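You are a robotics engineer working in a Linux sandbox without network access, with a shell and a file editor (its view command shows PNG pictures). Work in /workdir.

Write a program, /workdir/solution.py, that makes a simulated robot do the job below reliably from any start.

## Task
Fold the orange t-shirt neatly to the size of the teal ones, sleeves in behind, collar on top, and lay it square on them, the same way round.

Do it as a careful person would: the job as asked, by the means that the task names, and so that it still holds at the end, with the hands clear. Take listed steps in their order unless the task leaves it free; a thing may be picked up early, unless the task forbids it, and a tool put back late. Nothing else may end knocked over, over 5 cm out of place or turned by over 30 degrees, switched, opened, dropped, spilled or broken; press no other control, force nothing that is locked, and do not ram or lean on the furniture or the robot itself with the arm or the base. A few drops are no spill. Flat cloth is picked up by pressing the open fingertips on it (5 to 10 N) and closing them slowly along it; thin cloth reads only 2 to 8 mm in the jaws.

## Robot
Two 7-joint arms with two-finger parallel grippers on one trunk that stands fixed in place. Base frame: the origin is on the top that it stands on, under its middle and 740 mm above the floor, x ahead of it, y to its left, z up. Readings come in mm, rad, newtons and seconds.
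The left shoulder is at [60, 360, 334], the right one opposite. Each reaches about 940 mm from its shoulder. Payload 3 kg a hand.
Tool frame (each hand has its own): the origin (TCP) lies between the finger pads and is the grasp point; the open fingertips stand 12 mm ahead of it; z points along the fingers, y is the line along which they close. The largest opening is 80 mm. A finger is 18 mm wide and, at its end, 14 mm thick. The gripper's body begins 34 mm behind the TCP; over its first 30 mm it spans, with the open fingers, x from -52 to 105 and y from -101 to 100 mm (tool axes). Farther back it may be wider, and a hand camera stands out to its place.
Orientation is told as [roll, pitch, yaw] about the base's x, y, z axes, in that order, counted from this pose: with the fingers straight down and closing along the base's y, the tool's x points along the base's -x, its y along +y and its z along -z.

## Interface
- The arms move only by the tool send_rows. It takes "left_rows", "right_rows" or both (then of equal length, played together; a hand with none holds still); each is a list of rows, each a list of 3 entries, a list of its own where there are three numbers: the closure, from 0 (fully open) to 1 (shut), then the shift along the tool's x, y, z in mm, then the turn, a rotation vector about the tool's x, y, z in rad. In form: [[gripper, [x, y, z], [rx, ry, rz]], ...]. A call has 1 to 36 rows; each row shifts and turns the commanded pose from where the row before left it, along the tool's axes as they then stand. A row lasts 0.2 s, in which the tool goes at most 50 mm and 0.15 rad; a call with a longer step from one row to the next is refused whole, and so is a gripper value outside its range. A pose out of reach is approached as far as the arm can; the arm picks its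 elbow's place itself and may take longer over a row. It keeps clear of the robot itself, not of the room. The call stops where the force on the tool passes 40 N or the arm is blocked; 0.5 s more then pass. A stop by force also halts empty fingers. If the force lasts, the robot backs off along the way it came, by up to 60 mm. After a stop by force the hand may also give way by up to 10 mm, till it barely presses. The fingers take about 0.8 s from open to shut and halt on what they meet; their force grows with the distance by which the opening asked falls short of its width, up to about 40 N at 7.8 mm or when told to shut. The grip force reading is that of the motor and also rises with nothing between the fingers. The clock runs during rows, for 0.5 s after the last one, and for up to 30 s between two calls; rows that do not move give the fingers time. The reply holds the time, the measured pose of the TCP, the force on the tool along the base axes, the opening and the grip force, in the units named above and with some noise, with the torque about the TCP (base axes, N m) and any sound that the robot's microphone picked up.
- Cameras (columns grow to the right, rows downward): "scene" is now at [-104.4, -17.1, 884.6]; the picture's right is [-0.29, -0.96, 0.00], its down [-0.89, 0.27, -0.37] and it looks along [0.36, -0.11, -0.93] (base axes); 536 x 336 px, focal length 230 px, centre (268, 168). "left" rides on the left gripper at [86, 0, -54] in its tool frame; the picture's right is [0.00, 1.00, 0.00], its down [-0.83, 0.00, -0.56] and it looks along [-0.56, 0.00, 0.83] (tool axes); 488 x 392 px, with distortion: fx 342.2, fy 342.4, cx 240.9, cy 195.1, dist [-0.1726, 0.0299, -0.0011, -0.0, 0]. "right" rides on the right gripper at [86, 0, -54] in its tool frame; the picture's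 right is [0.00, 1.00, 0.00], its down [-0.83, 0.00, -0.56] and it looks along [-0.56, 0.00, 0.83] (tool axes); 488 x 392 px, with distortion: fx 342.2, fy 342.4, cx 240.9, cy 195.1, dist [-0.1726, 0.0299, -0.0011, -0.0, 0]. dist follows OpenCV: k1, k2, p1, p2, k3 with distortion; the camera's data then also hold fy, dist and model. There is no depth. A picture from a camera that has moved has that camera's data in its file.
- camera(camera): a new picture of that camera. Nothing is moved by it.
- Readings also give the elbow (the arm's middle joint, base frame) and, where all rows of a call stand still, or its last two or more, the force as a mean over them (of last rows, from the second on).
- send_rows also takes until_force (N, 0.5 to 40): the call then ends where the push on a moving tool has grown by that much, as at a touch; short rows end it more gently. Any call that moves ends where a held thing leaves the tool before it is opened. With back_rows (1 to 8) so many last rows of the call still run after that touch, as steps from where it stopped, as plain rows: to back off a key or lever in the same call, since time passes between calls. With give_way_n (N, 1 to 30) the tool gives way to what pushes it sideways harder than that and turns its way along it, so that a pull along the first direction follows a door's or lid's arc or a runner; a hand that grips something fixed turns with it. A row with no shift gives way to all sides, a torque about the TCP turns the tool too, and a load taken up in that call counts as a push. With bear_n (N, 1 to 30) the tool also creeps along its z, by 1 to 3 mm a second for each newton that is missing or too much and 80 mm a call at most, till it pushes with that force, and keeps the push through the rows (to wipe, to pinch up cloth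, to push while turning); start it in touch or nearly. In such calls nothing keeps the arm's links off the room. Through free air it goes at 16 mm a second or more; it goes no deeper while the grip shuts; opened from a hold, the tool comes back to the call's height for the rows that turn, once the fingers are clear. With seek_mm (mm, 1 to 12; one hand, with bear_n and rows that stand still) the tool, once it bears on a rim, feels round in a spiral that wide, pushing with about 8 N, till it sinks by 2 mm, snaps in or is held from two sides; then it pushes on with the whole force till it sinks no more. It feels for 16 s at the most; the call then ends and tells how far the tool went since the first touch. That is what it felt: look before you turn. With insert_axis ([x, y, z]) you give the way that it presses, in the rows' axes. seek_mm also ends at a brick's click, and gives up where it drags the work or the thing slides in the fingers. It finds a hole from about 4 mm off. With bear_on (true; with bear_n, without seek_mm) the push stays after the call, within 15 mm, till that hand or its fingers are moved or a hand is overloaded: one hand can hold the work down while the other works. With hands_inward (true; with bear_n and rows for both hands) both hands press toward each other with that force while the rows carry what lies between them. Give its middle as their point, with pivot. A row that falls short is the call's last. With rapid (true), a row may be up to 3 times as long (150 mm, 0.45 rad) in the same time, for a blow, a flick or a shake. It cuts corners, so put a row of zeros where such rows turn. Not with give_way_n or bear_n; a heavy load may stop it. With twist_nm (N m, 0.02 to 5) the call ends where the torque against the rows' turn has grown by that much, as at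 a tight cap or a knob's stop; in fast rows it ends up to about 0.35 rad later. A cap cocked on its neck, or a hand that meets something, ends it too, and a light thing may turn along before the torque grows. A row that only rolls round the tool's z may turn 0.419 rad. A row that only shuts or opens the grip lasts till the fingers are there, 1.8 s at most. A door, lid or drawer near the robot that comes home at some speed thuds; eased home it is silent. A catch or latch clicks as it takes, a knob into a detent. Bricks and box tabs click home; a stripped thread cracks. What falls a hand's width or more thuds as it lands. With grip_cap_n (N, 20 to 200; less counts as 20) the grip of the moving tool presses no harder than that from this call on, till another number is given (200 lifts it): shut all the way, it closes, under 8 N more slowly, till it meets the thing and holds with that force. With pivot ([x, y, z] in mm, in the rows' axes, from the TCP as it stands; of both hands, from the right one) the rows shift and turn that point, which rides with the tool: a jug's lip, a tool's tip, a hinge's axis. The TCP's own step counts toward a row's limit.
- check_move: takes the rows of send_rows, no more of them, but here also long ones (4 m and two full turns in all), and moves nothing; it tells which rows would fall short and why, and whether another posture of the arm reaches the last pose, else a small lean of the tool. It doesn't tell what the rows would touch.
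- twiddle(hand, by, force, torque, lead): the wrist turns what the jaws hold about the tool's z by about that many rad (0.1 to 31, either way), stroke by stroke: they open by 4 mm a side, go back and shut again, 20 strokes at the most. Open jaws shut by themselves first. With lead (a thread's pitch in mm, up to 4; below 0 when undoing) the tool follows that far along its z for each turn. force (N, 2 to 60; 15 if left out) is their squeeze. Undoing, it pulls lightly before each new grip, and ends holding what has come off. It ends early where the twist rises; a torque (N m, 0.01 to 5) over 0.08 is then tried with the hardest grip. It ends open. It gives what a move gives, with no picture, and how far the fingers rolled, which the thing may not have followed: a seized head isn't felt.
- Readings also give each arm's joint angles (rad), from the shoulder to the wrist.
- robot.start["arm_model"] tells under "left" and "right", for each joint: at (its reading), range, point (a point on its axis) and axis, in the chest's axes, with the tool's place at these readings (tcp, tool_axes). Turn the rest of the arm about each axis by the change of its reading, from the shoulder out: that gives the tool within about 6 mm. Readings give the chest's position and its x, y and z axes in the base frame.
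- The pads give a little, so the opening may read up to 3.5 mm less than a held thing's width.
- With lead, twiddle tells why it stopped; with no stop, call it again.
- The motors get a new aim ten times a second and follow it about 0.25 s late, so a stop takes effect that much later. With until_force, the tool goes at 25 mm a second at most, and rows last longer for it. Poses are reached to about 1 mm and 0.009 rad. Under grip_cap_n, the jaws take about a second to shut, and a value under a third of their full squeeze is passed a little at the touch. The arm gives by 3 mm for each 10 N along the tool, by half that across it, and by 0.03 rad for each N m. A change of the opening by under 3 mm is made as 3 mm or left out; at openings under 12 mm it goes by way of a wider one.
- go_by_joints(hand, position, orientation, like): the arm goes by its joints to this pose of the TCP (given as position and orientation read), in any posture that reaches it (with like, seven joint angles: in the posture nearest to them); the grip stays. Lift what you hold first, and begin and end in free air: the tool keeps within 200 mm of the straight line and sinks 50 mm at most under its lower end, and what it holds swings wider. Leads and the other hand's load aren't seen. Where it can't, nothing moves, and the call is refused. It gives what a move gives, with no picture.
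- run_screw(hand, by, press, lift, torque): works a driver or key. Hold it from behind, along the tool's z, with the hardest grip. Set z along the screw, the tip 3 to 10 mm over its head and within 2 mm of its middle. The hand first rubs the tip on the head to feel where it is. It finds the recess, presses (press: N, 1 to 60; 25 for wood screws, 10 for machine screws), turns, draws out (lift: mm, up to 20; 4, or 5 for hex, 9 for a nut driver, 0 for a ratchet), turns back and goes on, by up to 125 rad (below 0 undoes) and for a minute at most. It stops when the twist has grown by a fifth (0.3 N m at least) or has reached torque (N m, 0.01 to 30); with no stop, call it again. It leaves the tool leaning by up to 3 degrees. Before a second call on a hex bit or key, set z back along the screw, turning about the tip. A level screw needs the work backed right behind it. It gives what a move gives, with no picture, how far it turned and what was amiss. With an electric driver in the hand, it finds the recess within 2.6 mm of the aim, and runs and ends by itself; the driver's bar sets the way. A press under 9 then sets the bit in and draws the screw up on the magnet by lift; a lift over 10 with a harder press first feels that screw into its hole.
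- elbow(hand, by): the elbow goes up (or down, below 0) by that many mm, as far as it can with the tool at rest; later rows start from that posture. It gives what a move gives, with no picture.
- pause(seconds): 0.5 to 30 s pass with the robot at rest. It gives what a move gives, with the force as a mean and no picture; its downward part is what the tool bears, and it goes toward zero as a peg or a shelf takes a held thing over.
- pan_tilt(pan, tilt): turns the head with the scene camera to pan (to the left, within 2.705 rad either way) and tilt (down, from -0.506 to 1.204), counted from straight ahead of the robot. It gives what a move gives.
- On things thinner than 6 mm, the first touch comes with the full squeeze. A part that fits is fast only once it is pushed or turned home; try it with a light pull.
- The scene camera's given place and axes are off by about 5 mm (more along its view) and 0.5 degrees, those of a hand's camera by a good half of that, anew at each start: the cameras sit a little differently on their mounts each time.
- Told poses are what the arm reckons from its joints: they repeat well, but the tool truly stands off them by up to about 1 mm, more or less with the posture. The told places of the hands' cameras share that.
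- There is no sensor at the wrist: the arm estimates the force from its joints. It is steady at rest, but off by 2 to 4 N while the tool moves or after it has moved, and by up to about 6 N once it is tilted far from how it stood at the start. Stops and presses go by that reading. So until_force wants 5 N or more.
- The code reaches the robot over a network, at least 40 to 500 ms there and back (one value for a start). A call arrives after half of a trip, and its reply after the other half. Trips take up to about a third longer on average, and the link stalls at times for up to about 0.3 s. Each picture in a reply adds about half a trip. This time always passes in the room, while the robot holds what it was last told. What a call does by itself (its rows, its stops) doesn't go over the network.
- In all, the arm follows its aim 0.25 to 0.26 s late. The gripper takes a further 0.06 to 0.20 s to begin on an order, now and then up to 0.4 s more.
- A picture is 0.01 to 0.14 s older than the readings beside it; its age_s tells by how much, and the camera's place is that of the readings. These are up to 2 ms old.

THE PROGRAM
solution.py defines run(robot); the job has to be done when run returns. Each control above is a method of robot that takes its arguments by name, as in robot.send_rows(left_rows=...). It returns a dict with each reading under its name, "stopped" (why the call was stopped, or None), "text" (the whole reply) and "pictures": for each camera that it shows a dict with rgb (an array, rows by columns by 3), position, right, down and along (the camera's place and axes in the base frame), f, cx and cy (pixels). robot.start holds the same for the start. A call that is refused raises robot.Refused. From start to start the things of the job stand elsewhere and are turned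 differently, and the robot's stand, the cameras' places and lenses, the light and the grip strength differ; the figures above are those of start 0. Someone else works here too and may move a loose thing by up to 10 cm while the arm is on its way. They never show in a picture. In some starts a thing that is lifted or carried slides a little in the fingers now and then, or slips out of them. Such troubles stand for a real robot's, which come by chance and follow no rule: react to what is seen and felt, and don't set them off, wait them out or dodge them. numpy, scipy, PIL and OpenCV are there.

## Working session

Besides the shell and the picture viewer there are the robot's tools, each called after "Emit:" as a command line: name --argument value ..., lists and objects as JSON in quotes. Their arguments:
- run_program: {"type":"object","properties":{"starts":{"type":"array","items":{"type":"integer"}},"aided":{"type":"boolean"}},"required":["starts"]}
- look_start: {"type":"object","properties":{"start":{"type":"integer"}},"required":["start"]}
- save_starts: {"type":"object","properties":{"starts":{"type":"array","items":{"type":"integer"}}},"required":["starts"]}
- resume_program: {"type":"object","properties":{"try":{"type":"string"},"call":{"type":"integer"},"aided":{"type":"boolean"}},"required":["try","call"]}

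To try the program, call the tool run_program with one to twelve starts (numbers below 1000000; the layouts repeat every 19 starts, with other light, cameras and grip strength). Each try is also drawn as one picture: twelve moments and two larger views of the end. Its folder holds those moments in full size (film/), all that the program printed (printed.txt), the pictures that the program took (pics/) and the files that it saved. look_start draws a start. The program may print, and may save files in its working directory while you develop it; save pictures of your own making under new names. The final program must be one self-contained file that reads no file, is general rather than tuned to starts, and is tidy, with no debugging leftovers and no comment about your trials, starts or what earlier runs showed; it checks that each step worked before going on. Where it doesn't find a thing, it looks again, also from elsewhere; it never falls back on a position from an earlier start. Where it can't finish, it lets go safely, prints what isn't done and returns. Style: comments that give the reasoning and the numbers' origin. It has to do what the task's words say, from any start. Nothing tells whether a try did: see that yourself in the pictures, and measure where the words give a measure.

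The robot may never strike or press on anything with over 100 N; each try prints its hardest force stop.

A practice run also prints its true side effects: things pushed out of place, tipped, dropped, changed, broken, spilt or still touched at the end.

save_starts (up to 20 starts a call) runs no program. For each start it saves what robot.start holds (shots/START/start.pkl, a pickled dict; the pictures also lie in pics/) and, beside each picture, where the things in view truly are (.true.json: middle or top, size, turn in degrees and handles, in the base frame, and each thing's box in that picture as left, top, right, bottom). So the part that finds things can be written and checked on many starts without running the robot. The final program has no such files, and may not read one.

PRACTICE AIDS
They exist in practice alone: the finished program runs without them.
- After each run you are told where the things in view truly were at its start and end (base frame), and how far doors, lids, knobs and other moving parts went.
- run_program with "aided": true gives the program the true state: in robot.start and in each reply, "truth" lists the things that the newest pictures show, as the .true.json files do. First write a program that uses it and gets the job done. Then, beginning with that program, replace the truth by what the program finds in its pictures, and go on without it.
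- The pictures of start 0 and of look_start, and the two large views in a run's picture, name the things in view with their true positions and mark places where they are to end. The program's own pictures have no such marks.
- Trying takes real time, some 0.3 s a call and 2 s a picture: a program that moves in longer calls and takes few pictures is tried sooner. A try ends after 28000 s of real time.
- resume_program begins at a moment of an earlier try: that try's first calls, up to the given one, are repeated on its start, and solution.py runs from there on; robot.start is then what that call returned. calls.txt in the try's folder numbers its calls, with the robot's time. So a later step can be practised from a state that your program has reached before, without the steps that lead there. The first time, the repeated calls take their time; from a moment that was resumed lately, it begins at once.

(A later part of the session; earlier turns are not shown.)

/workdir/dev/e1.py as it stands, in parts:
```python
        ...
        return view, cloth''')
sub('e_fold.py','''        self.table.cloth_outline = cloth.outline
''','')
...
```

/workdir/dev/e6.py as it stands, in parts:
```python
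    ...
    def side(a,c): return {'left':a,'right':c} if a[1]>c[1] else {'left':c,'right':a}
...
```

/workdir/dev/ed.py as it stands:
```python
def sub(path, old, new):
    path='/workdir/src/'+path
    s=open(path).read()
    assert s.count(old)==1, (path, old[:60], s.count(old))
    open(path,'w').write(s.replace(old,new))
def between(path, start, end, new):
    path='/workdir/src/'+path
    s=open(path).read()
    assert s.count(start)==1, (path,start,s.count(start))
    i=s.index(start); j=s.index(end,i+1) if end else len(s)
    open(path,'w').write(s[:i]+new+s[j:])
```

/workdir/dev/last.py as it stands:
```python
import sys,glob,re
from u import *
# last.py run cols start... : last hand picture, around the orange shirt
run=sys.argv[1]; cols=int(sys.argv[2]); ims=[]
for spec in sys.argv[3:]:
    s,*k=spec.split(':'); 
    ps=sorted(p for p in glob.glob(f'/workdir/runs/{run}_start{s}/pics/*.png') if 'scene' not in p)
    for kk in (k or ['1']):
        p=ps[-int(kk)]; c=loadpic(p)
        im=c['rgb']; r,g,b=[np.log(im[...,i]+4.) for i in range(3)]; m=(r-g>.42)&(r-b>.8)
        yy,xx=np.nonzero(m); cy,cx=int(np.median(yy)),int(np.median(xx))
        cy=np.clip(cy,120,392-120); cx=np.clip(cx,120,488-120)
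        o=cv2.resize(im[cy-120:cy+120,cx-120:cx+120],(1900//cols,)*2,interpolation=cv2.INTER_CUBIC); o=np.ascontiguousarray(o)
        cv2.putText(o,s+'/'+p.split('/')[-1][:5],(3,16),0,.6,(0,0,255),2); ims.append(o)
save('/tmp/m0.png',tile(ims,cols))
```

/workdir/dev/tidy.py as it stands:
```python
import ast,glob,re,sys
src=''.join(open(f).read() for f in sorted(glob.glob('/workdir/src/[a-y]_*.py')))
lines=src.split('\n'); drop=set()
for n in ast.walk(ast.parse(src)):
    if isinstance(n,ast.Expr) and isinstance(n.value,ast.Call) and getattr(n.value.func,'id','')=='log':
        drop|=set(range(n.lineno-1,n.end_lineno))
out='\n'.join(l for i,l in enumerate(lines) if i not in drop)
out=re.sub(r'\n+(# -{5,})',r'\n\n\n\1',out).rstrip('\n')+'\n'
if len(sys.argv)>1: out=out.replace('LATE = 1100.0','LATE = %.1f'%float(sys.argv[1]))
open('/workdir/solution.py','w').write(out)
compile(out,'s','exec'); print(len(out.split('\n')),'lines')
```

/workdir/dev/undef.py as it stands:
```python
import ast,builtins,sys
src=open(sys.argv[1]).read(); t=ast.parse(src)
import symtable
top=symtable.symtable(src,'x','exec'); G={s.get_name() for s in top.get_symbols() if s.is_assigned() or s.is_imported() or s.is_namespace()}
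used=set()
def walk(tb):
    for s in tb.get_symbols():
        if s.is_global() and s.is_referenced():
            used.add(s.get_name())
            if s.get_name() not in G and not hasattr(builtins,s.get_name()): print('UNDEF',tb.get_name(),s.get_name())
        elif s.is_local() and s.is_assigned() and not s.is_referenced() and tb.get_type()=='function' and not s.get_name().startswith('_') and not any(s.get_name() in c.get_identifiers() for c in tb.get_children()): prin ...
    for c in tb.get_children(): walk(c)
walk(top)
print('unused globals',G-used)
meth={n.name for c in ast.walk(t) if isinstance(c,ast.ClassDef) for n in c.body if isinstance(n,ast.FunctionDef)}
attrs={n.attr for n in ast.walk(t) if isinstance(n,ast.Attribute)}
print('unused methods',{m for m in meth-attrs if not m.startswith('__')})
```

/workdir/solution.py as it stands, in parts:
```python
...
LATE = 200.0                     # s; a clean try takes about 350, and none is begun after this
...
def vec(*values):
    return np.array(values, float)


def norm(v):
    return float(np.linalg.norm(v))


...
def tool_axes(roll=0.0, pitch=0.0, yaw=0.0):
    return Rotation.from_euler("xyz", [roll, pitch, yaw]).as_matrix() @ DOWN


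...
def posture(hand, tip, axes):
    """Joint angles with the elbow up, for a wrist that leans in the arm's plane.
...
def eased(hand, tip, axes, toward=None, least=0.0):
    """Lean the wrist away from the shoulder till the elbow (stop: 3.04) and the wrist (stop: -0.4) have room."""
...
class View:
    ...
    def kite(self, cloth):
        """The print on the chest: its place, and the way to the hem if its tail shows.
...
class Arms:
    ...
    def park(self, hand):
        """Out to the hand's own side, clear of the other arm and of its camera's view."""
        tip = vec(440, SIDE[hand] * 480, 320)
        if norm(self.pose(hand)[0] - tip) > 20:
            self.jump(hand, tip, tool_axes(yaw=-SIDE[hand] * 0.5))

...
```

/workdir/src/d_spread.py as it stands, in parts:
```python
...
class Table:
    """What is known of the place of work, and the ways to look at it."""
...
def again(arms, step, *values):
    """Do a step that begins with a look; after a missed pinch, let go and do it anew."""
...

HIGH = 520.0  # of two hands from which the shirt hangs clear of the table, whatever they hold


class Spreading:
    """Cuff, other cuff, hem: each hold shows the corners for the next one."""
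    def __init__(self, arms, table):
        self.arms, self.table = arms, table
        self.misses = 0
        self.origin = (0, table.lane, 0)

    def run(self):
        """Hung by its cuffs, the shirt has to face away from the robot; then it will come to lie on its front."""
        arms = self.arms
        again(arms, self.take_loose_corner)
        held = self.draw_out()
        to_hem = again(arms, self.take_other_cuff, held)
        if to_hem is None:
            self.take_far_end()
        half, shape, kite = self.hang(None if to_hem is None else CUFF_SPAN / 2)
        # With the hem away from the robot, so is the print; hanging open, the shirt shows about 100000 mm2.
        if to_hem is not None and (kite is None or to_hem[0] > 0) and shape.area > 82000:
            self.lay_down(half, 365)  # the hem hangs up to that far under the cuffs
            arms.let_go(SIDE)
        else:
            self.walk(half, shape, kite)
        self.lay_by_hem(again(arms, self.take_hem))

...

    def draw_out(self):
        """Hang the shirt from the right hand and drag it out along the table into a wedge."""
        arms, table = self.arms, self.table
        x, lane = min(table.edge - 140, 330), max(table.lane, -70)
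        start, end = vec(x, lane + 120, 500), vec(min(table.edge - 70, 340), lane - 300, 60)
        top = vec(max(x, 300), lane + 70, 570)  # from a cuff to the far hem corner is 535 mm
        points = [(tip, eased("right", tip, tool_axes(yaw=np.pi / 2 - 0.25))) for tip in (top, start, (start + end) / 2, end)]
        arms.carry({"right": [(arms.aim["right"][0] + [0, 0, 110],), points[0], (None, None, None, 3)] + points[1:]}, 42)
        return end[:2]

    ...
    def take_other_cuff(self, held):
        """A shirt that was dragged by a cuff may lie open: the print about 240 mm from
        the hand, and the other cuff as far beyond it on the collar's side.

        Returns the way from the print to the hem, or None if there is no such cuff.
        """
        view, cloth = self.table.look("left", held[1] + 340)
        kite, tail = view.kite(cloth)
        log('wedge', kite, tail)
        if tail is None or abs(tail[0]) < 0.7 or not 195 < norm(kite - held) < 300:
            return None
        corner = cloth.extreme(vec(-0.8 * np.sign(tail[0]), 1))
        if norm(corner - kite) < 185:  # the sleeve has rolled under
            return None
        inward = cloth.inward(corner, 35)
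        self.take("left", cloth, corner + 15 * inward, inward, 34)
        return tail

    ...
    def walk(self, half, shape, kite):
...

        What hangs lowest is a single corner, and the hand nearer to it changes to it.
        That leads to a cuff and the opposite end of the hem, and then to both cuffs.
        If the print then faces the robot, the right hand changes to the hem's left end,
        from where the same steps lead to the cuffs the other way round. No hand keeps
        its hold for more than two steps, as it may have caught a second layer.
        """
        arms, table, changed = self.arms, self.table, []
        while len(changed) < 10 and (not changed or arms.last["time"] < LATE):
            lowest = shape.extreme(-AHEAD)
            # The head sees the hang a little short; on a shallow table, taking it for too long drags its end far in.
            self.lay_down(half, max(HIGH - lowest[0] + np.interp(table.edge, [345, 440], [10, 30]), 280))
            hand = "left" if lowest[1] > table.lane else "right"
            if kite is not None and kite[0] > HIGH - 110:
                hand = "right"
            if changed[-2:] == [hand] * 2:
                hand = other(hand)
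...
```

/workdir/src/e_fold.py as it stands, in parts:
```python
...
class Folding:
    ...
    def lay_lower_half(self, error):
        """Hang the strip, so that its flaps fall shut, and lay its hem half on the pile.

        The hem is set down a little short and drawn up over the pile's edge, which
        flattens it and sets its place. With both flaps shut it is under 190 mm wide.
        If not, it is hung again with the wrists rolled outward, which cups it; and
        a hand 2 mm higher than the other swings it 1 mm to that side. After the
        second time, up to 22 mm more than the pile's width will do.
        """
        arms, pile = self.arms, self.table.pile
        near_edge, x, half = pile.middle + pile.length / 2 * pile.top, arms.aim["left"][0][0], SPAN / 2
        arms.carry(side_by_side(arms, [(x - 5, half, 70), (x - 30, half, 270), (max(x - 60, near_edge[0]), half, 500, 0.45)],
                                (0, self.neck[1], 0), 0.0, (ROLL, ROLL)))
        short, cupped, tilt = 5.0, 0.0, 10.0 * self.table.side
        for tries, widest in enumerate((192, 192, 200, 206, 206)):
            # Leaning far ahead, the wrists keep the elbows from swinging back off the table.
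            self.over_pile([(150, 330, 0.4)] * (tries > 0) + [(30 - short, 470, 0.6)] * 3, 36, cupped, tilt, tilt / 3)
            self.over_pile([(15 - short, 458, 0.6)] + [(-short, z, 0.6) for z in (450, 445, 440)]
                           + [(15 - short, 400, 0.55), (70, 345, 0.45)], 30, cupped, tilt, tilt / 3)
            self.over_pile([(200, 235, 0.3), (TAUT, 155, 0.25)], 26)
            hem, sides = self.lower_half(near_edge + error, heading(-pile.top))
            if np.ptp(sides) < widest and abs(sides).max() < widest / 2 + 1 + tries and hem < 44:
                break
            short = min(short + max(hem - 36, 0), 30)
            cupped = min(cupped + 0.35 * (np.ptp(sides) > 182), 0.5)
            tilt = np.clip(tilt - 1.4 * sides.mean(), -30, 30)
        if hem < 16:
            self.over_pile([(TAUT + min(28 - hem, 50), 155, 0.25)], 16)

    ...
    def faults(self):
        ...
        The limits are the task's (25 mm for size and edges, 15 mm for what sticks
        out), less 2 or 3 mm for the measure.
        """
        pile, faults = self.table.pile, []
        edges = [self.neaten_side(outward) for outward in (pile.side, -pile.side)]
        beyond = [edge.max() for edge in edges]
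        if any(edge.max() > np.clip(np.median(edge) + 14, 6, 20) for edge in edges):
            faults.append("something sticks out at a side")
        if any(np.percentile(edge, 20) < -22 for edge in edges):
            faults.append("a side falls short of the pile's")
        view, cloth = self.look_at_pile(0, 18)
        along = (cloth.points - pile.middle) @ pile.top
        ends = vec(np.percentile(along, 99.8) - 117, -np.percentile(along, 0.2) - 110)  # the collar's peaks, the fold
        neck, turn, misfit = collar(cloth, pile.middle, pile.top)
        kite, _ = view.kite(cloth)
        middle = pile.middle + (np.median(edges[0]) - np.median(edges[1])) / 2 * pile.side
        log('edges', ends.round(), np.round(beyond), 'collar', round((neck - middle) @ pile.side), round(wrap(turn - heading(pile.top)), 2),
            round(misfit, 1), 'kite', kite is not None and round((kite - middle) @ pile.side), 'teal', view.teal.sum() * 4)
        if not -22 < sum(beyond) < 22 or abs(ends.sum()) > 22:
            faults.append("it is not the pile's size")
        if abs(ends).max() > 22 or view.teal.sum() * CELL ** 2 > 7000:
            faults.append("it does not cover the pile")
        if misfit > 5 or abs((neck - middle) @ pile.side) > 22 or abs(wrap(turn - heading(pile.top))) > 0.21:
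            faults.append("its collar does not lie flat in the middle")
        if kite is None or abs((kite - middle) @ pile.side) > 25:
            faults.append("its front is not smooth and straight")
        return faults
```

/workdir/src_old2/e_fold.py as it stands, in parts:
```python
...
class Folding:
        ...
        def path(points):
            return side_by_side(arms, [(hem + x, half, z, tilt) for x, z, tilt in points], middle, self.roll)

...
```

```bash
cd /workdir; for s in 107 104 102 95; do echo "-- $s"; grep -vE "^(send|jump|SHUT|pile|route|pic|CANT|elbo|  teal)" runs/068_start$s/log.txt | cut -c1-130 | head -14; done; sed -n '/^class Spreading/,/def take(/p' src_old9/d_spread.py; sed -n '/def stretch/,/def inward_path/p' src_old9/d_spread.py; sed -n '/^wedge/,/== flat/p' runs/068_start107/log.txt | cut -c1-125 | grep -v SHUT | head -24
```

```text
-- 107
pan_ t=1.7 r=1 
edge 395.0 True -31.499999999999996 [216.10413832 159.6703456 ]
trim [1.41369526 0.59168428]
== out
wedge None None False -0.25
wedge [ 307.20187793 -113.31455399] [0.92296633 0.38488069] [205.99904845 113.14499094] -2.6
== flat
collar [321.23555556  -3.61084018] 0.1194289260183385 2.2362225486931377 (None, None)
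sleeve -1 196.26401757048228 [ 231.86272904 -212.00764699]
crease -1 [ 0.         87.53421041]
crease -1 [86.2105529  85.04344436]
collar [321.14539683  -1.61084018] 0.1194289260183385 2.477290134701899 (None, None)
sleeve 1 227.9233316233676 [169.65259981 209.76853818]
crease 1 [93.97981872 90.79530676]
-- 104
pan_ t=1.1 r=1 
edge 494.0 True -100.0 [308.1899981  243.98529828]
trim [3.90496954 0.02040802]
TROUBLE there is no way to slide the pile 
ATTEMPT 0 37.1 ['there is no way to slide the pile']
== aside
== out
wedge None None False -0.25
wedge None None False -2.6
wedge None None False -0.25
wedge None None False -2.6
wedge None None False -0.25
wedge None None False -2.6
wedge None None False -0.25
-- 102
pan_ t=1.3 r=1 
edge 343.0 True -0.0 [141.04712528 567.09800966]
trim [ 0.09305366 -2.77477299]
wedge [269.30769231 -78.90769231] [-0.61905459 -0.78534796] False -0.25
wedge [274.1023622  -78.31496063] [0.8368404  0.54744693] [124.60419178  92.26498631] 0.25
== flat
collar [298.09230769 -16.91929159] -0.0996686524911619 3.452745424510131 (None, None)
sleeve -1 178.41333314258372 [ 167.27828553 -183.14107009]
crease -1 [100.55012584   0.        ]
crease -1 [89.86467429  0.        ]
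collar [299.04615385 -16.91929159] -0.0996686524911619 3.26129243305714 (None, None)
sleeve 1 208.8786402424407 [181.22213864 204.78354537]
crease 1 [93.39634053 82.58095016]
crease 1 [87.6156017  80.66296914]
-- 95
pan_ t=1.3 r=1 
edge 494.0 True -100.0 [290.5440331  260.02273871]
trim [-5.23369326  1.43687941]
== out
wedge [ 298.04395604 -154.26373626] [0.65109087 0.75899979] False -0.25
wedge None None False -0.75
wedge None None False -0.25
wedge [ 350.5       -117.7962963] [-0.15916049 -0.98725272] False -2.6
wedge [ 340.275  -111.5875] [-0.49210981 -0.87053313] False -2.1
wedge [ 261.68807339 -184.4587156 ] [0.67558884 0.73727859] False -0.25
wedge [ 241.42222222 -178.13333333] [0.63979665 0.76854424] False -0.75
wedge [ 231.69811321 -174.41509434] [0.63211961 0.77487083] False -1.25
wedge [231.18644068 -85.86440678] None False -0.25
wedge [ 282.71698113 -314.03773585] [-0.01430057  0.99989774] False -0.25
class Spreading:
    """Cuff, other cuff, hem: each hold shows the corners for the next one."""

    def __init__(self, arms, table):
        self.arms, self.table = arms, table
        self.misses = 0

    def run(self):
        self.take_cuffs()
        self.lay_by_cuffs()
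        self.lay_by_hem(again(self.arms, self.take_hem))

    def take(self, hand, cloth, place, across, opening):
    def stretch(self):
        """Drag the wedge on till all of it slides: its farthest corner then trails alone."""
        arms = self.arms
        tip, axes = arms.aim["right"]
        arms.carry({"right": [(tip + [0, -100, 50], axes), (tip + [0, -200, 10], axes)]})
        held = arms.aim["right"][0][:2]
        _, cloth = self.table.look("left", held[1] + 400)
        arms.park("left")
        return cloth, cloth.outline[np.argmax(np.linalg.norm(cloth.outline - held, axis=1))]

    def drag_aside(self):
        """Pull the shirt off the pile, or out of whatever state a failed try left, by a pinch well inside it."""
        arms, table = self.arms, self.table
        _, cloth = table.find_shirt()
        depth = CELL * ndimage.distance_transform_edt(cloth.mask & (PLACES[..., 0] < table.edge))
        level = np.minimum(depth, abs(table.pile.outside(PLACES)) - 10)  # both fingers on the pile, or off it
        places = places_of(level >= min(level.max(), 35))
        place = places[np.argmin(np.linalg.norm(places - [300, table.lane], axis=1))]
        arms.park("left")
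        arms.hover("right", place, AHEAD)
        arms.move({"right": [((*place, table.floor(place) + 55), None, 50.0)]})
        # How many layers lie here is not known, so the touch is felt for.
        arms.yielding({"right": [((*place, table.floor(place) + 1),)]}, 10, until_force=8)
        arms.shut(["right"])
        self.draw_out(0.0)
        arms.let_go(["right"])

    def take_cuffs(self):
        """Get the cuffs so that the shirt's front will face away from the robot.

        Dragged by a cuff, the shirt lies open with the print about 240 mm from
        the hand, and the other cuff as far beyond it on the collar's side. If that
        side is the near one, the left hand takes that cuff; if not, the right hand
        changes to it. Any other hold leads to a cuff by way of the farthest corners.
        """
        arms, twist, drags = self.arms, -0.25, 0
        again(arms, self.take_loose_corner)
        for _ in range(12):
            held, drags = self.draw_out(twist), drags + 1
            view, cloth = self.table.look("left", held[1] + 340)
            kite, tail = view.kite(cloth)
            by_cuff = tail is not None and abs(tail[0]) > 0.7 and 195 < norm(kite - held) < 300
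            if by_cuff:
                corner = cloth.extreme(vec(-0.8 * np.sign(tail[0]), 1))
                by_cuff = norm(corner - kite) > 185  # or the sleeve has rolled under
            log('wedge', kite, tail, by_cuff and corner, twist)
            if by_cuff and tail[0] > 0:
                inward = cloth.inward(corner, 35)
                try:
                    return self.take("left", cloth, corner + 15 * inward, inward, 34)
                except Missed:
                    arms.let_go(["left"])
                    arms.park("left")
                    continue
            arms.park("left")
            if not by_cuff and drags < 3 and (kite is None or 195 < norm(kite - held) < 300):
                # Turn the print to the top, or toward the wedge's middle, and drag again.
                if kite is not None:
                    twist += 0.5 * np.sign(kite[0] - cloth.middle[0])
                elif drags == 1:
                    twist = -2.6
                else:
                    drags = 3
                if drags < 3:
                    continue
            twist, drags = -0.25, 0
            if not by_cuff:
                cloth, corner = self.stretch()
            arms.let_go(["right"])
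            try:
                self.take_corner(cloth, corner)
            except Missed:
                arms.let_go(["right"])
                again(arms, self.take_loose_corner)
        raise Trouble("no second sleeve shows")

    def inward_path(self, half, length, goal):
wedge None None False -0.25
jump t=94.7 r=305 l [439 481 320] F-1 g80.0 u-143 q[-0.3 -0.5 -0.   2.5 -0.   1.1 -0.8] 
send t=102.5 r=372 r [ 307 -175  225] F0 g2.0 u-180 q[ 0.4 -0.6  0.3  2.9  0.2  0.9  1.5] 
send t=104.3 r=399 r [ 339 -332   60] F1 g2.0 u-10 q[0.1 0.  0.  2.9 0.  0.5 1.1] 
jump t=107.2 r=442 l [325   8 440] F-1 g80.0 u-29 q[ 1.  -0.1 -0.2  1.9  0.4  1.8  0.7] 
wedge [ 307.20187793 -113.31455399] [0.92296633 0.38488069] [205.99904845 113.14499094] -2.6
jump t=110.3 r=483 l [215 102 130] F1 g80.0 u-54 q[ 1.  -0.3  0.2  2.9 -0.6  0.7 -0.8] 
send t=111.8 r=503 l [215 102  18] F-1 g34.3 u36 q[ 0.9  0.2  0.2  2.8 -1.2  0.5 -0.2] 
send t=113.1 r=518 l [216 102   6] F7 g34.2 u46 q[ 0.9  0.3  0.2  2.8 -1.2  0.5 -0.2] 
send t=114.9 r=540 l [216 101   6] F6 g3.2 u46 q[ 0.9  0.3  0.2  2.8 -1.2  0.5 -0.2] 
send t=122.1 r=629 l [455 183 400] F-1 g3.1 u-125 q[ 0.3 -0.4  0.1  2.3  0.   1.3 -1.2] r [ 454 -245  400] F-1 g1.9 u-142 q[ 
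send t=126.9 r=690 l [135  69  50] F-1 g3.1 u8 q[ 0.9  0.1  0.4  2.9  0.8  0.5 -1.1] r [ 134 -131   49] F1 g1.9 u16 q[ 0.8  0
send t=128.3 r=705 l [135  68  50] F-2 g44.4 u8 q[ 0.9  0.1  0.4  2.9  0.8  0.5 -1.1] r [ 134 -131   49] F0 g43.9 u16 q[ 0.8 
send t=129.5 r=714 l [145  88 140] F-2 g44.4 u-81 q[ 0.8 -0.3  0.3  2.9  0.6  0.8 -1. ] r [ 144 -152  139] F-1 g43.9 u-73 q[ 
jump t=132.1 r=723 l [440 480 319] F-0 g44.4 u-143 q[-0.3 -0.5 -0.   2.5 -0.   1.1 -0.8] 
jump t=135.4 r=727 r [325 -32 440] F-0 g43.9 u-37 q[ 1.  -0.2 -0.3  1.9  0.3  1.8  0.7] 
jump t=138.3 r=731 r [ 348 -150  130] F1 g43.9 u-54 q[ 0.6 -0.2  0.   2.9  0.   0.4 -0.2] 
jump t=140.8 r=735 l [331 127 130] F1 g44.4 u-51 q[ 0.7 -0.2  0.   2.9  0.   0.4 -0.1] 
send t=142.3 r=740 l [332 127  15] F2 g35.6 u59 q[ 0.7  0.3  0.   2.8 -0.1  0.  -0. ] r [ 349 -150   15] F-0 g35.9 u63 q[ 0.6
send t=143.7 r=753 l [331 127   3] F5 g35.6 u71 q[ 0.7  0.3  0.   2.8 -0.1  0.  -0. ] r [ 349 -150    2] F3 g35.9 u76 q[ 0.6 
send t=145.4 r=772 l [331 126   3] F7 g3.4 u71 q[ 0.7  0.3  0.   2.8 -0.1  0.  -0. ] r [ 349 -149    2] F4 g2.2 u76 q[ 0.6  0
send t=150.2 r=829 l [455 111 500] F-2 g3.2 u-98 q[ 0.3 -0.3  0.2  1.9  0.1  1.5 -1.1] r [ 455 -174  501] F1 g2.2 u-126 q[ 0.
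send t=158.1 r=912 l [148  89  89] F0 g3.0 u-30 q[ 0.7 -0.1  0.4  2.9  0.7  0.7 -1.1] r [ 148 -151   90] F1 g2.2 u-21 q[ 0.5 
send t=158.8 r=922 l [147  89  55] F-0 g3.0 u7 q[ 0.7  0.1  0.4  2.9  0.8  0.6 -1.2] r [ 148 -151   55] F-0 g2.2 u21 q[ 0.5  
```

```bash
cd /workdir; cp solution.py final_200_run073.py; cp -r src src_old12; cd dev; python - <<'E'
from ed import *
sub('d_spread.py','''the shirt hangs clear of the table, whatever they hold
''','''the shirt hangs clear of the table, whatever they hold
TWIST = -0.25  # of the hand that drags a cuff: it rolls the print toward the top of the wedge
''')
sub('d_spread.py','''        self.origin = (0, table.lane, 0)
''','''        self.origin = (0, table.lane, 0)
        self.better_twist = None
''')
sub('d_spread.py','''        held = self.draw_out()
        to_hem = again(arms, self.take_other_cuff, held)
''','''        to_hem = again(arms, self.take_other_cuff, self.draw_out())
        if to_hem is None and self.better_twist is not None:
            arms.park("left")
            to_hem = again(arms, self.take_other_cuff, self.draw_out(self.better_twist))
''')
sub('d_spread.py','def draw_out(self):','def draw_out(self, twist=TWIST):')
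sub('d_spread.py','''        points = [(tip, eased("right", tip, tool_axes(yaw=np.pi / 2 - 0.25))) for tip in (top, start, (start + end) / 2, end)]
        arms.carry({"right": [(arms.aim["right"][0] + [0, 0, 110],), points[0], (None, None, None, 3)] + points[1:]}, 42)
''','''        axes, above = tool_axes(yaw=np.pi / 2 + twist), arms.aim["right"][0] + [0, 0, 110]
        points = [(tip, eased("right", tip, axes)) for tip in (top, start, (start + end) / 2, end)]
        lift = (above, eased("right", above, arms.aim["right"][1]))
        arms.carry({"right": [lift, points[0], (None, None, None, 3)] + points[1:]}, 42)
''')
sub('d_spread.py','''        Returns the way from the print to the hem, or None if there is no such cuff.
''','''        Returns the way from the print to the hem, or None if there is no such cuff.
        Then a drag with another twist may help: most of a half turn (all that the wrist
        allows) if the print lies underneath, or a little to roll it to the middle.
''')
sub('d_spread.py','''        if tail is None or abs(tail[0]) < 0.7 or not 195 < norm(kite - held) < 300:
            return None
''','''        if kite is None or not 195 < norm(kite - held) < 300:
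            self.better_twist = -2.6 if kite is None else None
            return None
        self.better_twist = TWIST + 0.5 * np.sign(kite[0] - cloth.middle[0])
        if tail is None or abs(tail[0]) < 0.7:
            return None
''')
sub('d_spread.py','(not changed or arms.last["time"] < LATE)','(not changed or arms.last["time"] < 1.3 * LATE)')
sub('e_fold.py','enumerate((192, 192, 200, 206, 206))','enumerate((192, 192, 192, 195, 199, 203, 206))')
sub('e_fold.py','''swings it 1 mm to that side. After the
        second time, up to 22 mm more than the pile's width will do.''','''swings it 1 mm to that side. The later
        the time, the more will do, up to 22 mm over the pile's width.''')
sub('e_fold.py','''        if any(np.percentile(edge, 20) < -22 for edge in edges):
''','''        if any(np.median(edge) < -23 or np.percentile(edge, 20) < -30 for edge in edges):  # its line, or a dent in it
''')
sub('e_fold.py','''        if not -22 < sum(beyond)''','''        print("Beyond the pile, in mm: sides %.0f and %.0f (at most %.0f and %.0f), collar %.0f, fold %.0f"
              % (*map(np.median, edges), *beyond, *ends))
        if not -22 < sum(beyond)''')
E
python tidy.py 130; python undef.py ../solution.py | tail -4; cd ..; diff final_200_run073.py solution.py; cat > /tmp/q2.py <<'E'
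import sys; sys.path.insert(0,'/workdir')
from solution import *
class A:
    def carry(s,w,p=0):
        for h in w: print([(np.round(x[0]).tolist(),round(float(np.arccos(-x[1][2,2])),2),np.round(posture(h,x[0],x[1]),1).tolist()) for x in w[h] if x[0] is not None][:2])
for tip in (vec(273,-300,60),vec(310,78,3),vec(166,-28,2)):
    a=A(); a.aim={'right':(tip,eased('right',tip,tool_axes(yaw=1.32)))}; t=Table(a); t.edge,t.lane=345,0; print(round(float(np.arccos(-a.aim['right'][1][2,2])),2)); Spreading(a,t).draw_out(-2.6)
E
python /tmp/q2.py
```

```text
1670 lines
unused local tuck axes
unused local put_down axes
unused globals {'run'}
unused methods set()
23c23
< LATE = 200.0                     # s; a clean try takes about 350, and none is begun after this
---
> LATE = 130.0                     # s; a clean try takes about 350, and none is begun after this
754a755
> TWIST = -0.25  # of the hand that drags a cuff: it rolls the print toward the top of the wedge
763a765
>         self.better_twist = None
769,770c771,774
<         held = self.draw_out()
<         to_hem = again(arms, self.take_other_cuff, held)
---
>         to_hem = again(arms, self.take_other_cuff, self.draw_out())
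>         if to_hem is None and self.better_twist is not None:
>             arms.park("left")
>             to_hem = again(arms, self.take_other_cuff, self.draw_out(self.better_twist))
827c831
<     def draw_out(self):
---
>     def draw_out(self, twist=TWIST):
833,834c837,840
<         points = [(tip, eased("right", tip, tool_axes(yaw=np.pi / 2 - 0.25))) for tip in (top, start, (start + end) / 2, end)]
<         arms.carry({"right": [(arms.aim["right"][0] + [0, 0, 110],), points[0], (None, None, None, 3)] + points[1:]}, 42)
---
>         axes, above = tool_axes(yaw=np.pi / 2 + twist), arms.aim["right"][0] + [0, 0, 110]
>         points = [(tip, eased("right", tip, axes)) for tip in (top, start, (start + end) / 2, end)]
>         lift = (above, eased("right", above, arms.aim["right"][1]))
>         arms.carry({"right": [lift, points[0], (None, None, None, 3)] + points[1:]}, 42)
858a865,866
>         Then a drag with another twist may help: most of a half turn (all that the wrist
>         allows) if the print lies underneath, or a little to roll it to the middle.
862c870,874
<         if tail is None or abs(tail[0]) < 0.7 or not 195 < norm(kite - held) < 300:
---
>         if kite is None or not 195 < norm(kite - held) < 300:
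>             self.better_twist = -2.6 if kite is None else None
>             return None
>         self.better_twist = TWIST + 0.5 * np.sign(kite[0] - cloth.middle[0])
>         if tail is None or abs(tail[0]) < 0.7:
918c930
<         while len(changed) < 10 and (not changed or arms.last["time"] < LATE):
---
>         while len(changed) < 10 and (not changed or arms.last["time"] < 1.3 * LATE):
1171,1172c1183,1184
<         a hand 2 mm higher than the other swings it 1 mm to that side. After the
<         second time, up to 22 mm more than the pile's width will do.
---
>         a hand 2 mm higher than the other swings it 1 mm to that side. The later
>         the time, the more will do, up to 22 mm over the pile's width.
1179c1191
<         for tries, widest in enumerate((192, 192, 200, 206, 206)):
---
>         for tries, widest in enumerate((192, 192, 192, 195, 199, 203, 206)):
1272c1284
<         if any(np.percentile(edge, 20) < -22 for edge in edges):
---
>         if any(np.median(edge) < -23 or np.percentile(edge, 20) < -30 for edge in edges):  # its line, or a dent in it
1279a1292,1293
>         print("Beyond the pile, in mm: sides %.0f and %.0f (at most %.0f and %.0f), collar %.0f, fold %.0f"
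>               % (*map(np.median, edges), *beyond, *ends))
0.51
[([273.0, -300.0, 170.0], 0.51, [0.3, -0.4, 0.0, 2.9, 0.0, 1.2, -1.0]), ([300.0, 70.0, 570.0], 0.0, [1.1, -0.2, 0.0, 1.6, 0.0, 1.7, 2.1])]
0.0
[([310.0, 78.0, 113.0], 0.0, [1.1, 0.2, 0.0, 2.4, 0.0, 0.5, -0.3]), ([300.0, 70.0, 570.0], 0.0, [1.1, -0.2, 0.0, 1.6, 0.0, 1.7, 2.1])]
0.0
[([166.0, -28.0, 112.0], 0.0, [1.3, -0.1, 0.0, 2.9, 0.0, 0.4, -0.1]), ([300.0, 70.0, 570.0], 0.0, [1.1, -0.2, 0.0, 1.6, 0.0, 1.7, 2.1])]
```

Emit:
run_program --starts '[188,189,190,191,192,193,195,199,200,202,203,206]'

```text
start 188: the program ran to its end; ended at 328 s after 176 calls; force stops 0; side effects: none; picture: runs/074_start188/film.png
truly, at the start (base frame, mm): orange t-shirt middle [273.0, 190.0, 22.0], its own corners (two of the hem, then the upper outer ends) [[325.0, 208.0, 3.0], [268.0, 185.0, 2.0], [247.0, 256.0, 1.0], [303.0, 71.0, 2.0]], the middle of its top edge [223.0, 161.0, 2.0], 22% lying open; folded teal t-shirt middle [242.0, 575.0, 31.0], turned 89.0 degrees; folded teal t-shirt middle [232.0, 573.0, 10.0], turned 87.0 degrees
truly, at the end (base frame, mm): orange t-shirt middle [250.0, 581.0, 56.0], its own corners (two of the hem, then the upper outer ends) [[190.0, 564.0, 55.0], [173.0, 588.0, 56.0], [231.0, 661.0, 50.0], [216.0, 518.0, 50.0]], the middle of its top edge [131.0, 596.0, 43.0], 28% lying open; folded teal t-shirt middle [240.0, 581.0, 31.0], turned 90.0 degrees; folded teal t-shirt middle [231.0, 578.0, 10.0], turned 89.0 degrees
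Beyond the pile, in mm: sides -4 and -3 (at most 5 and -1), collar -4, fold 4

start 189: the program ran to its end; ended at 361 s after 193 calls; force stops 0; side effects: none; picture: runs/074_start189/film.png
truly, at the start (base frame, mm): orange t-shirt middle [159.0, 45.0, 22.0], its own corners (two of the hem, then the upper outer ends) [[207.0, 73.0, 3.0], [156.0, 39.0, 2.0], [120.0, 103.0, 1.0], [214.0, -65.0, 2.0]], the middle of its top edge [117.0, 5.0, 2.0], 22% lying open
truly, at the end (base frame, mm): orange t-shirt middle [295.0, 414.0, 58.0], its own corners (two of the hem, then the upper outer ends) [[230.0, 337.0, 45.0], [229.0, 425.0, 50.0], [280.0, 509.0, 55.0], [265.0, 412.0, 57.0]], the middle of its top edge [174.0, 422.0, 39.0], 27% lying open; folded teal t-shirt middle [298.0, 405.0, 31.0], turned 85.0 degrees; folded teal t-shirt middle [288.0, 408.0, 10.0], turned 85.0 degrees
Beyond the pile, in mm: sides 7 and -15 (at most 10 and -0), collar 5, fold -9

start 190: the program ran to its end; ended at 454 s after 233 calls; force stops 0; side effects: none; picture: runs/074_start190/film.png
truly, at the start (base frame, mm): orange t-shirt middle [232.0, -69.0, 22.0], its own corners (two of the hem, then the upper outer ends) [[279.0, -39.0, 3.0], [229.0, -75.0, 2.0], [191.0, -12.0, 1.0], [291.0, -177.0, 2.0]], the middle of its top edge [191.0, -110.0, 2.0], 22% lying open
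truly, at the end (base frame, mm): orange t-shirt middle [292.0, 255.0, 55.0], its own corners (two of the hem, then the upper outer ends) [[223.0, 234.0, 56.0], [214.0, 349.0, 48.0], [271.0, 266.0, 46.0], [283.0, 259.0, 58.0]], the middle of its top edge [173.0, 261.0, 43.0], 30% lying open; folded teal t-shirt middle [275.0, 257.0, 10.0], turned 91.0 degrees
Beyond the pile, in mm: sides 10 and 11 (at most 14 and 16), collar -7, fold -1
Beyond the pile, in mm: sides 10 and 11 (at most 14 and 14), collar -6, fold -1
The shirt is not neatly folded on the pile: it is not the pile's size

start 191: the program ran to its end; ended at 380 s after 179 calls; force stops 0; side effects: none; picture: runs/074_start191/film.png
truly, at the start (base frame, mm): orange t-shirt middle [226.0, 44.0, 22.0], its own corners (two of the hem, then the upper outer ends) [[281.0, 49.0, 3.0], [220.0, 40.0, 2.0], [216.0, 114.0, 1.0], [228.0, -79.0, 2.0]], the middle of its top edge [171.0, 27.0, 2.0], 22% lying open; folded teal t-shirt middle [289.0, 472.0, 31.0], turned 93.0 degrees; folded teal t-shirt middle [278.0, 466.0, 10.0], turned 91.0 degrees
truly, at the end (base frame, mm): orange t-shirt middle [286.0, 470.0, 56.0], its own corners (two of the hem, then the upper outer ends) [[220.0, 447.0, 48.0], [204.0, 479.0, 53.0], [241.0, 472.0, 49.0], [228.0, 477.0, 59.0]], the middle of its top edge [176.0, 484.0, 43.0], 27% lying open; folded teal t-shirt middle [283.0, 475.0, 31.0], turned 92.0 degrees; folded teal t-shirt middle [272.0, 469.0, 10.0], turned 92.0 degrees
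Beyond the pile, in mm: sides -10 and 4 (at most 1 and 9), collar -1, fold -6

start 192: the program ran to its end; ended at 333 s after 178 calls; force stops 0; side effects: none; picture: runs/074_start192/film.png
truly, at the start (base frame, mm): orange t-shirt middle [295.0, 92.0, 22.0], its own corners (two of the hem, then the upper outer ends) [[345.0, 116.0, 3.0], [291.0, 86.0, 2.0], [262.0, 154.0, 1.0], [341.0, -22.0, 2.0]], the middle of its top edge [250.0, 56.0, 2.0], 22% lying open; folded teal t-shirt middle [292.0, 430.0, 31.0], turned 91.0 degrees; folded teal t-shirt middle [282.0, 426.0, 10.0], turned 89.0 degrees
truly, at the end (base frame, mm): orange t-shirt middle [298.0, 421.0, 57.0], its own corners (two of the hem, then the upper outer ends) [[243.0, 370.0, 54.0], [207.0, 516.0, 44.0], [291.0, 418.0, 47.0], [209.0, 361.0, 42.0]], the middle of its top edge [184.0, 426.0, 43.0], 27% lying open; folded teal t-shirt middle [291.0, 427.0, 31.0], turned 92.0 degrees; folded teal t-shirt middle [281.0, 422.0, 10.0], turned 91.0 degrees
Beyond the pile, in mm: sides 4 and -3 (at most 6 and 2), collar -6, fold -0

start 193: the program ran to its end; ended at 352 s after 179 calls; force stops 0; side effects: none; picture: runs/074_start193/film.png
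truly, at the start (base frame, mm): orange t-shirt middle [256.0, -8.0, 22.0], its own corners (two of the hem, then the upper outer ends) [[302.0, 23.0, 3.0], [253.0, -15.0, 2.0], [213.0, 48.0, 1.0], [318.0, -114.0, 2.0]], the middle of its top edge [216.0, -50.0, 2.0], 22% lying open; folded teal t-shirt middle [282.0, 493.0, 31.0], turned 60.0 degrees; folded teal t-shirt middle [273.0, 490.0, 10.0], turned 57.0 degrees
truly, at the end (base frame, mm): orange t-shirt middle [272.0, 494.0, 57.0], its own corners (two of the hem, then the upper outer ends) [[218.0, 518.0, 45.0], [238.0, 575.0, 45.0], [282.0, 565.0, 53.0], [201.0, 428.0, 42.0]], the middle of its top edge [164.0, 559.0, 42.0], 28% lying open; folded teal t-shirt middle [272.0, 494.0, 31.0], turned 66.0 degrees; folded teal t-shirt middle [264.0, 490.0, 10.0], turned 64.0 degrees
Beyond the pile, in mm: sides -2 and -11 (at most -1 and -0), collar 20, fold -6

start 195: the program ran to its end; ended at 289 s after 158 calls; force stops 0; side effects: none; picture: runs/074_start195/film.png
truly, at the start (base frame, mm): orange t-shirt middle [210.0, 5.0, 22.0], its own corners (two of the hem, then the upper outer ends) [[263.0, 24.0, 3.0], [206.0, 0.0, 2.0], [184.0, 70.0, 1.0], [243.0, -113.0, 2.0]], the middle of its top edge [161.0, -25.0, 2.0], 22% lying open; folded teal t-shirt middle [334.0, 326.0, 31.0], turned 100.0 degrees; folded teal t-shirt middle [323.0, 314.0, 10.0], turned 97.0 degrees
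truly, at the end (base frame, mm): orange t-shirt middle [345.0, 327.0, 55.0], its own corners (two of the hem, then the upper outer ends) [[276.0, 315.0, 49.0], [269.0, 337.0, 53.0], [342.0, 414.0, 43.0], [292.0, 354.0, 61.0]], the middle of its top edge [231.0, 324.0, 43.0], 27% lying open; folded teal t-shirt middle [337.0, 327.0, 31.0], turned 91.0 degrees; folded teal t-shirt middle [327.0, 324.0, 10.0], turned 90.0 degrees
Beyond the pile, in mm: sides -9 and -2 (at most 5 and 3), collar -6, fold -3

start 199: the program ran to its end; ended at 349 s after 194 calls; force stops 0; side effects: none; picture: runs/074_start199/film.png
truly, at the start (base frame, mm): orange t-shirt middle [269.0, 4.0, 22.0], its own corners (two of the hem, then the upper outer ends) [[325.0, 5.0, 3.0], [263.0, 0.0, 2.0], [264.0, 74.0, 1.0], [264.0, -119.0, 2.0]], the middle of its top edge [213.0, -10.0, 2.0], 21% lying open; folded teal t-shirt middle [312.0, 253.0, 31.0], turned 89.0 degrees
truly, at the end (base frame, mm): orange t-shirt middle [308.0, 243.0, 58.0], its own corners (two of the hem, then the upper outer ends) [[251.0, 179.0, 51.0], [210.0, 299.0, 46.0], [298.0, 229.0, 68.0], [277.0, 252.0, 71.0]], the middle of its top edge [189.0, 254.0, 43.0], 27% lying open; folded teal t-shirt middle [303.0, 250.0, 31.0], turned 92.0 degrees; folded teal t-shirt middle [294.0, 246.0, 10.0], turned 89.0 degrees
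Beyond the pile, in mm: sides 0 and -4 (at most 8 and 3), collar -6, fold -5

start 200: the program ran to its end; ended at 347 s after 186 calls; force stops 0; side effects: none; picture: runs/074_start200/film.png
truly, at the start (base frame, mm): orange t-shirt middle [193.0, 124.0, 22.0], its own corners (two of the hem, then the upper outer ends) [[230.0, 165.0, 3.0], [192.0, 117.0, 2.0], [138.0, 167.0, 1.0], [280.0, 37.0, 1.0]], the middle of its top edge [166.0, 73.0, 2.0], 21% lying open; folded teal t-shirt middle [274.0, 495.0, 31.0], turned 87.0 degrees; folded teal t-shirt middle [264.0, 495.0, 10.0], turned 84.0 degrees
truly, at the end (base frame, mm): orange t-shirt middle [292.0, 490.0, 55.0], its own corners (two of the hem, then the upper outer ends) [[244.0, 499.0, 50.0], [188.0, 579.0, 43.0], [267.0, 493.0, 51.0], [283.0, 394.0, 52.0]], the middle of its top edge [171.0, 488.0, 43.0], 31% lying open; folded teal t-shirt middle [271.0, 484.0, 10.0], turned 93.0 degrees
Beyond the pile, in mm: sides 15 and 1 (at most 21 and 6), collar -2, fold 3
The shirt is not neatly folded on the pile: something sticks out at a side
The shirt is not neatly folded on the pile: it is not the pile's size

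start 202: the program ran to its end; ended at 258 s after 142 calls; force stops 0; side effects: none; picture: runs/074_start202/film.png
truly, at the start (base frame, mm): orange t-shirt middle [198.0, -156.0, 22.0], its own corners (two of the hem, then the upper outer ends) [[245.0, -126.0, 3.0], [195.0, -162.0, 2.0], [157.0, -99.0, 1.0], [257.0, -264.0, 2.0]], the middle of its top edge [157.0, -197.0, 2.0], 22% lying open
truly, at the end (base frame, mm): orange t-shirt middle [306.0, -229.0, 23.0], its own corners (two of the hem, then the upper outer ends) [[343.0, -347.0, 20.0], [285.0, -310.0, 52.0], [243.0, -131.0, 23.0], [317.0, -78.0, 26.0]], the middle of its top edge [336.0, -148.0, 1.0], 24% lying open
The shirt is not neatly folded on the pile: the shirt does not open out

start 203: the program ran to its end; ended at 207 s after 114 calls; force stops 1, the hardest at 40 N; side effects: none; picture: runs/074_start203/film.png
truly, at the start (base frame, mm): orange t-shirt middle [288.0, 42.0, 22.0], its own corners (two of the hem, then the upper outer ends) [[326.0, 82.0, 3.0], [286.0, 35.0, 2.0], [234.0, 87.0, 1.0], [371.0, -49.0, 2.0]], the middle of its top edge [258.0, -8.0, 2.0], 22% lying open
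truly, at the end (base frame, mm): orange t-shirt middle [319.0, -154.0, 23.0], its own corners (two of the hem, then the upper outer ends) [[348.0, -264.0, 42.0], [398.0, -169.0, 19.0], [287.0, -171.0, 1.0], [347.0, -42.0, 28.0]], the middle of its top edge [335.0, -28.0, 7.0], 26% lying open; folded teal t-shirt middle [300.0, 484.0, 31.0], turned 68.0 degrees; folded teal t-shirt middle [290.0, 480.0, 10.0], turned 66.0 degrees
Beginning anew: the controller broke the call off; the robot may have moved
Beginning anew: the controller broke the call off; the robot may have moved
The shirt is not neatly folded on the pile: the shirt does not open out

start 206: the program ran to its end; ended at 300 s after 146 calls; force stops 0; side effects: none; picture: runs/074_start206/film.png
truly, at the start (base frame, mm): orange t-shirt middle [223.0, 33.0, 22.0], its own corners (two of the hem, then the upper outer ends) [[260.0, 74.0, 3.0], [222.0, 26.0, 2.0], [168.0, 76.0, 1.0], [310.0, -55.0, 2.0]], the middle of its top edge [196.0, -18.0, 2.0], 22% lying open; folded teal t-shirt middle [281.0, 409.0, 31.0], turned 108.0 degrees; folded teal t-shirt middle [272.0, 398.0, 10.0], turned 105.0 degrees
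truly, at the end (base frame, mm): orange t-shirt middle [300.0, 409.0, 57.0], its own corners (two of the hem, then the upper outer ends) [[237.0, 410.0, 58.0], [238.0, 419.0, 55.0], [269.0, 393.0, 52.0], [288.0, 400.0, 61.0]], the middle of its top edge [189.0, 392.0, 51.0], 26% lying open; folded teal t-shirt middle [291.0, 409.0, 31.0], turned 99.0 degrees; folded teal t-shirt middle [281.0, 399.0, 10.0], turned 97.0 degrees
Beyond the pile, in mm: sides -13 and -11 (at most -1 and -6), collar 5, fold 0
```

```bash
cd /workdir; cp solution.py final_130_run074.py; python dev/tidy.py; diff final_130_run074.py solution.py; cat runs/074_start203/calls.txt | sed -n '22,60p' | tr '\n' ';' | cut -c1-1200; echo; cd dev; timeout 40 python last.py 074 5 188 189 190 191 192 193 195 199 200 206
```

```text
1670 lines
23c23
< LATE = 130.0                     # s; a clean try takes about 350, and none is begun after this
---
> LATE = 1100.0                     # s; a clean try takes about 350, and none is begun after this
22 28.7 s send_rows;23 38.7 s send_rows;24 39.6 s send_rows;25 41.2 s send_rows;26 42.5 s send_rows;27 43.6 s go_by_joints;28 47.1 s go_by_joints;29 47.3 s camera;30 48.9 s go_by_joints;31 49.1 s camera;32 52.3 s go_by_joints;33 52.5 s check_move;34 53.7 s send_rows;35 56.7 s send_rows;36 59.2 s send_rows;37 67.2 s send_rows;38 71.8 s send_rows;39 72.7 s send_rows;40 73.7 s send_rows;41 75.8 s send_rows;42 76.9 s go_by_joints;43 81.3 s go_by_joints;44 81.5 s camera;45 83.4 s go_by_joints;46 83.6 s camera;47 86.6 s go_by_joints;48 86.8 s check_move;49 88.0 s send_rows;50 91.1 s send_rows;51 93.7 s send_rows;52 101.6 s send_rows;53 102.7 s send_rows;54 104.0 s send_rows;55 105.4 s send_rows;56 107.1 s go_by_joints;57 109.2 s go_by_joints;58 109.4 s camera;59 111.6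 s go_by_joints;60 114.7 s go_by_joints;
```

View /tmp/m0.png

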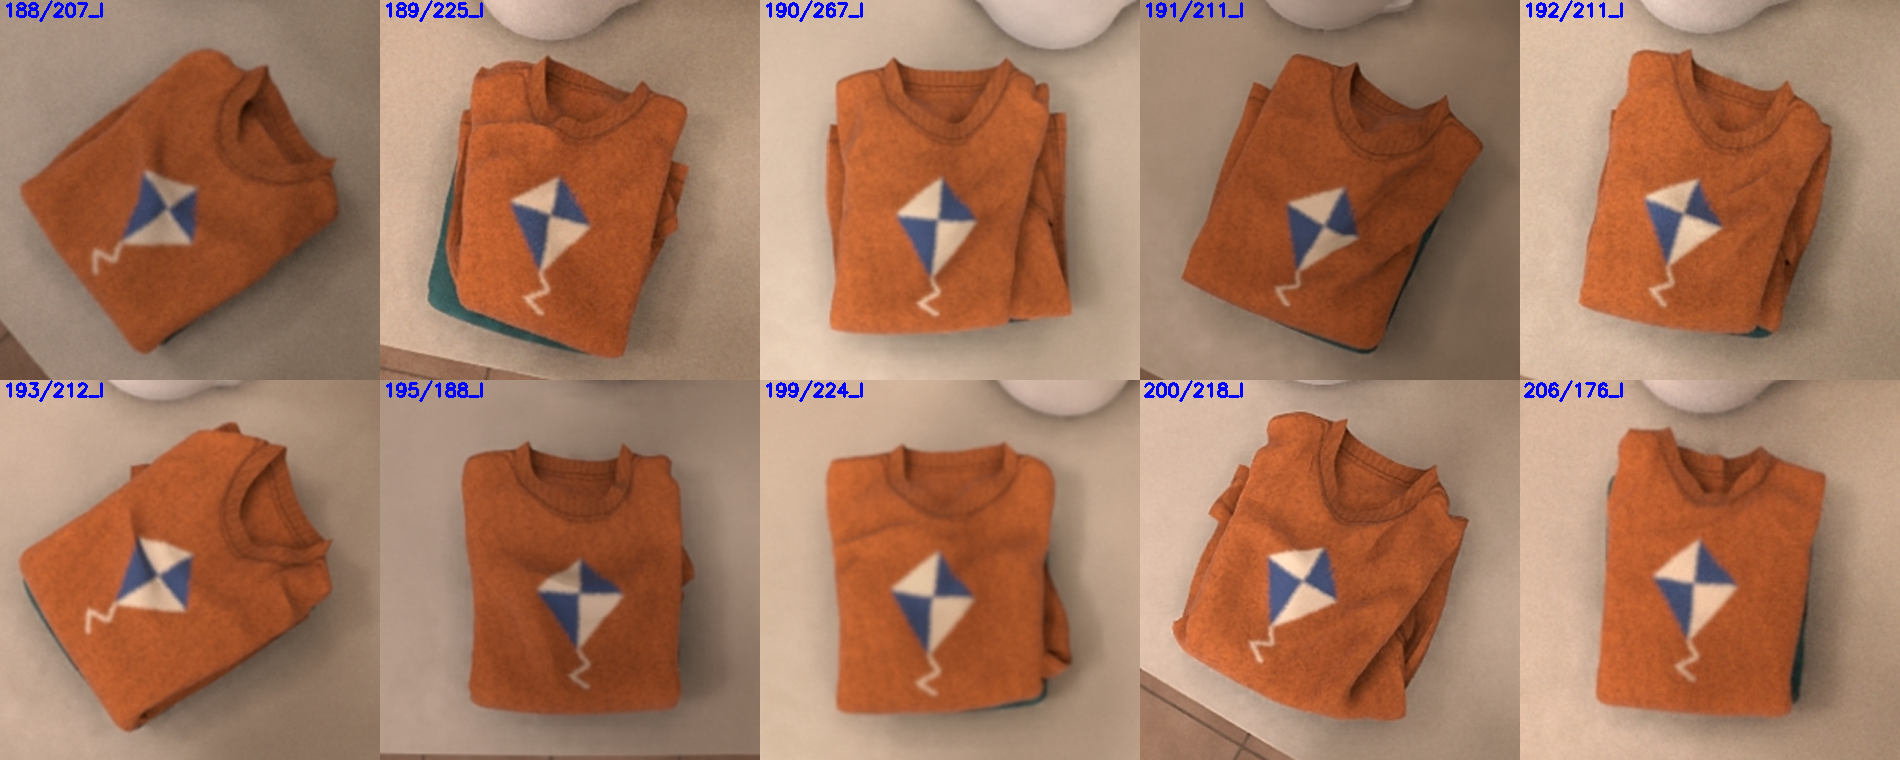

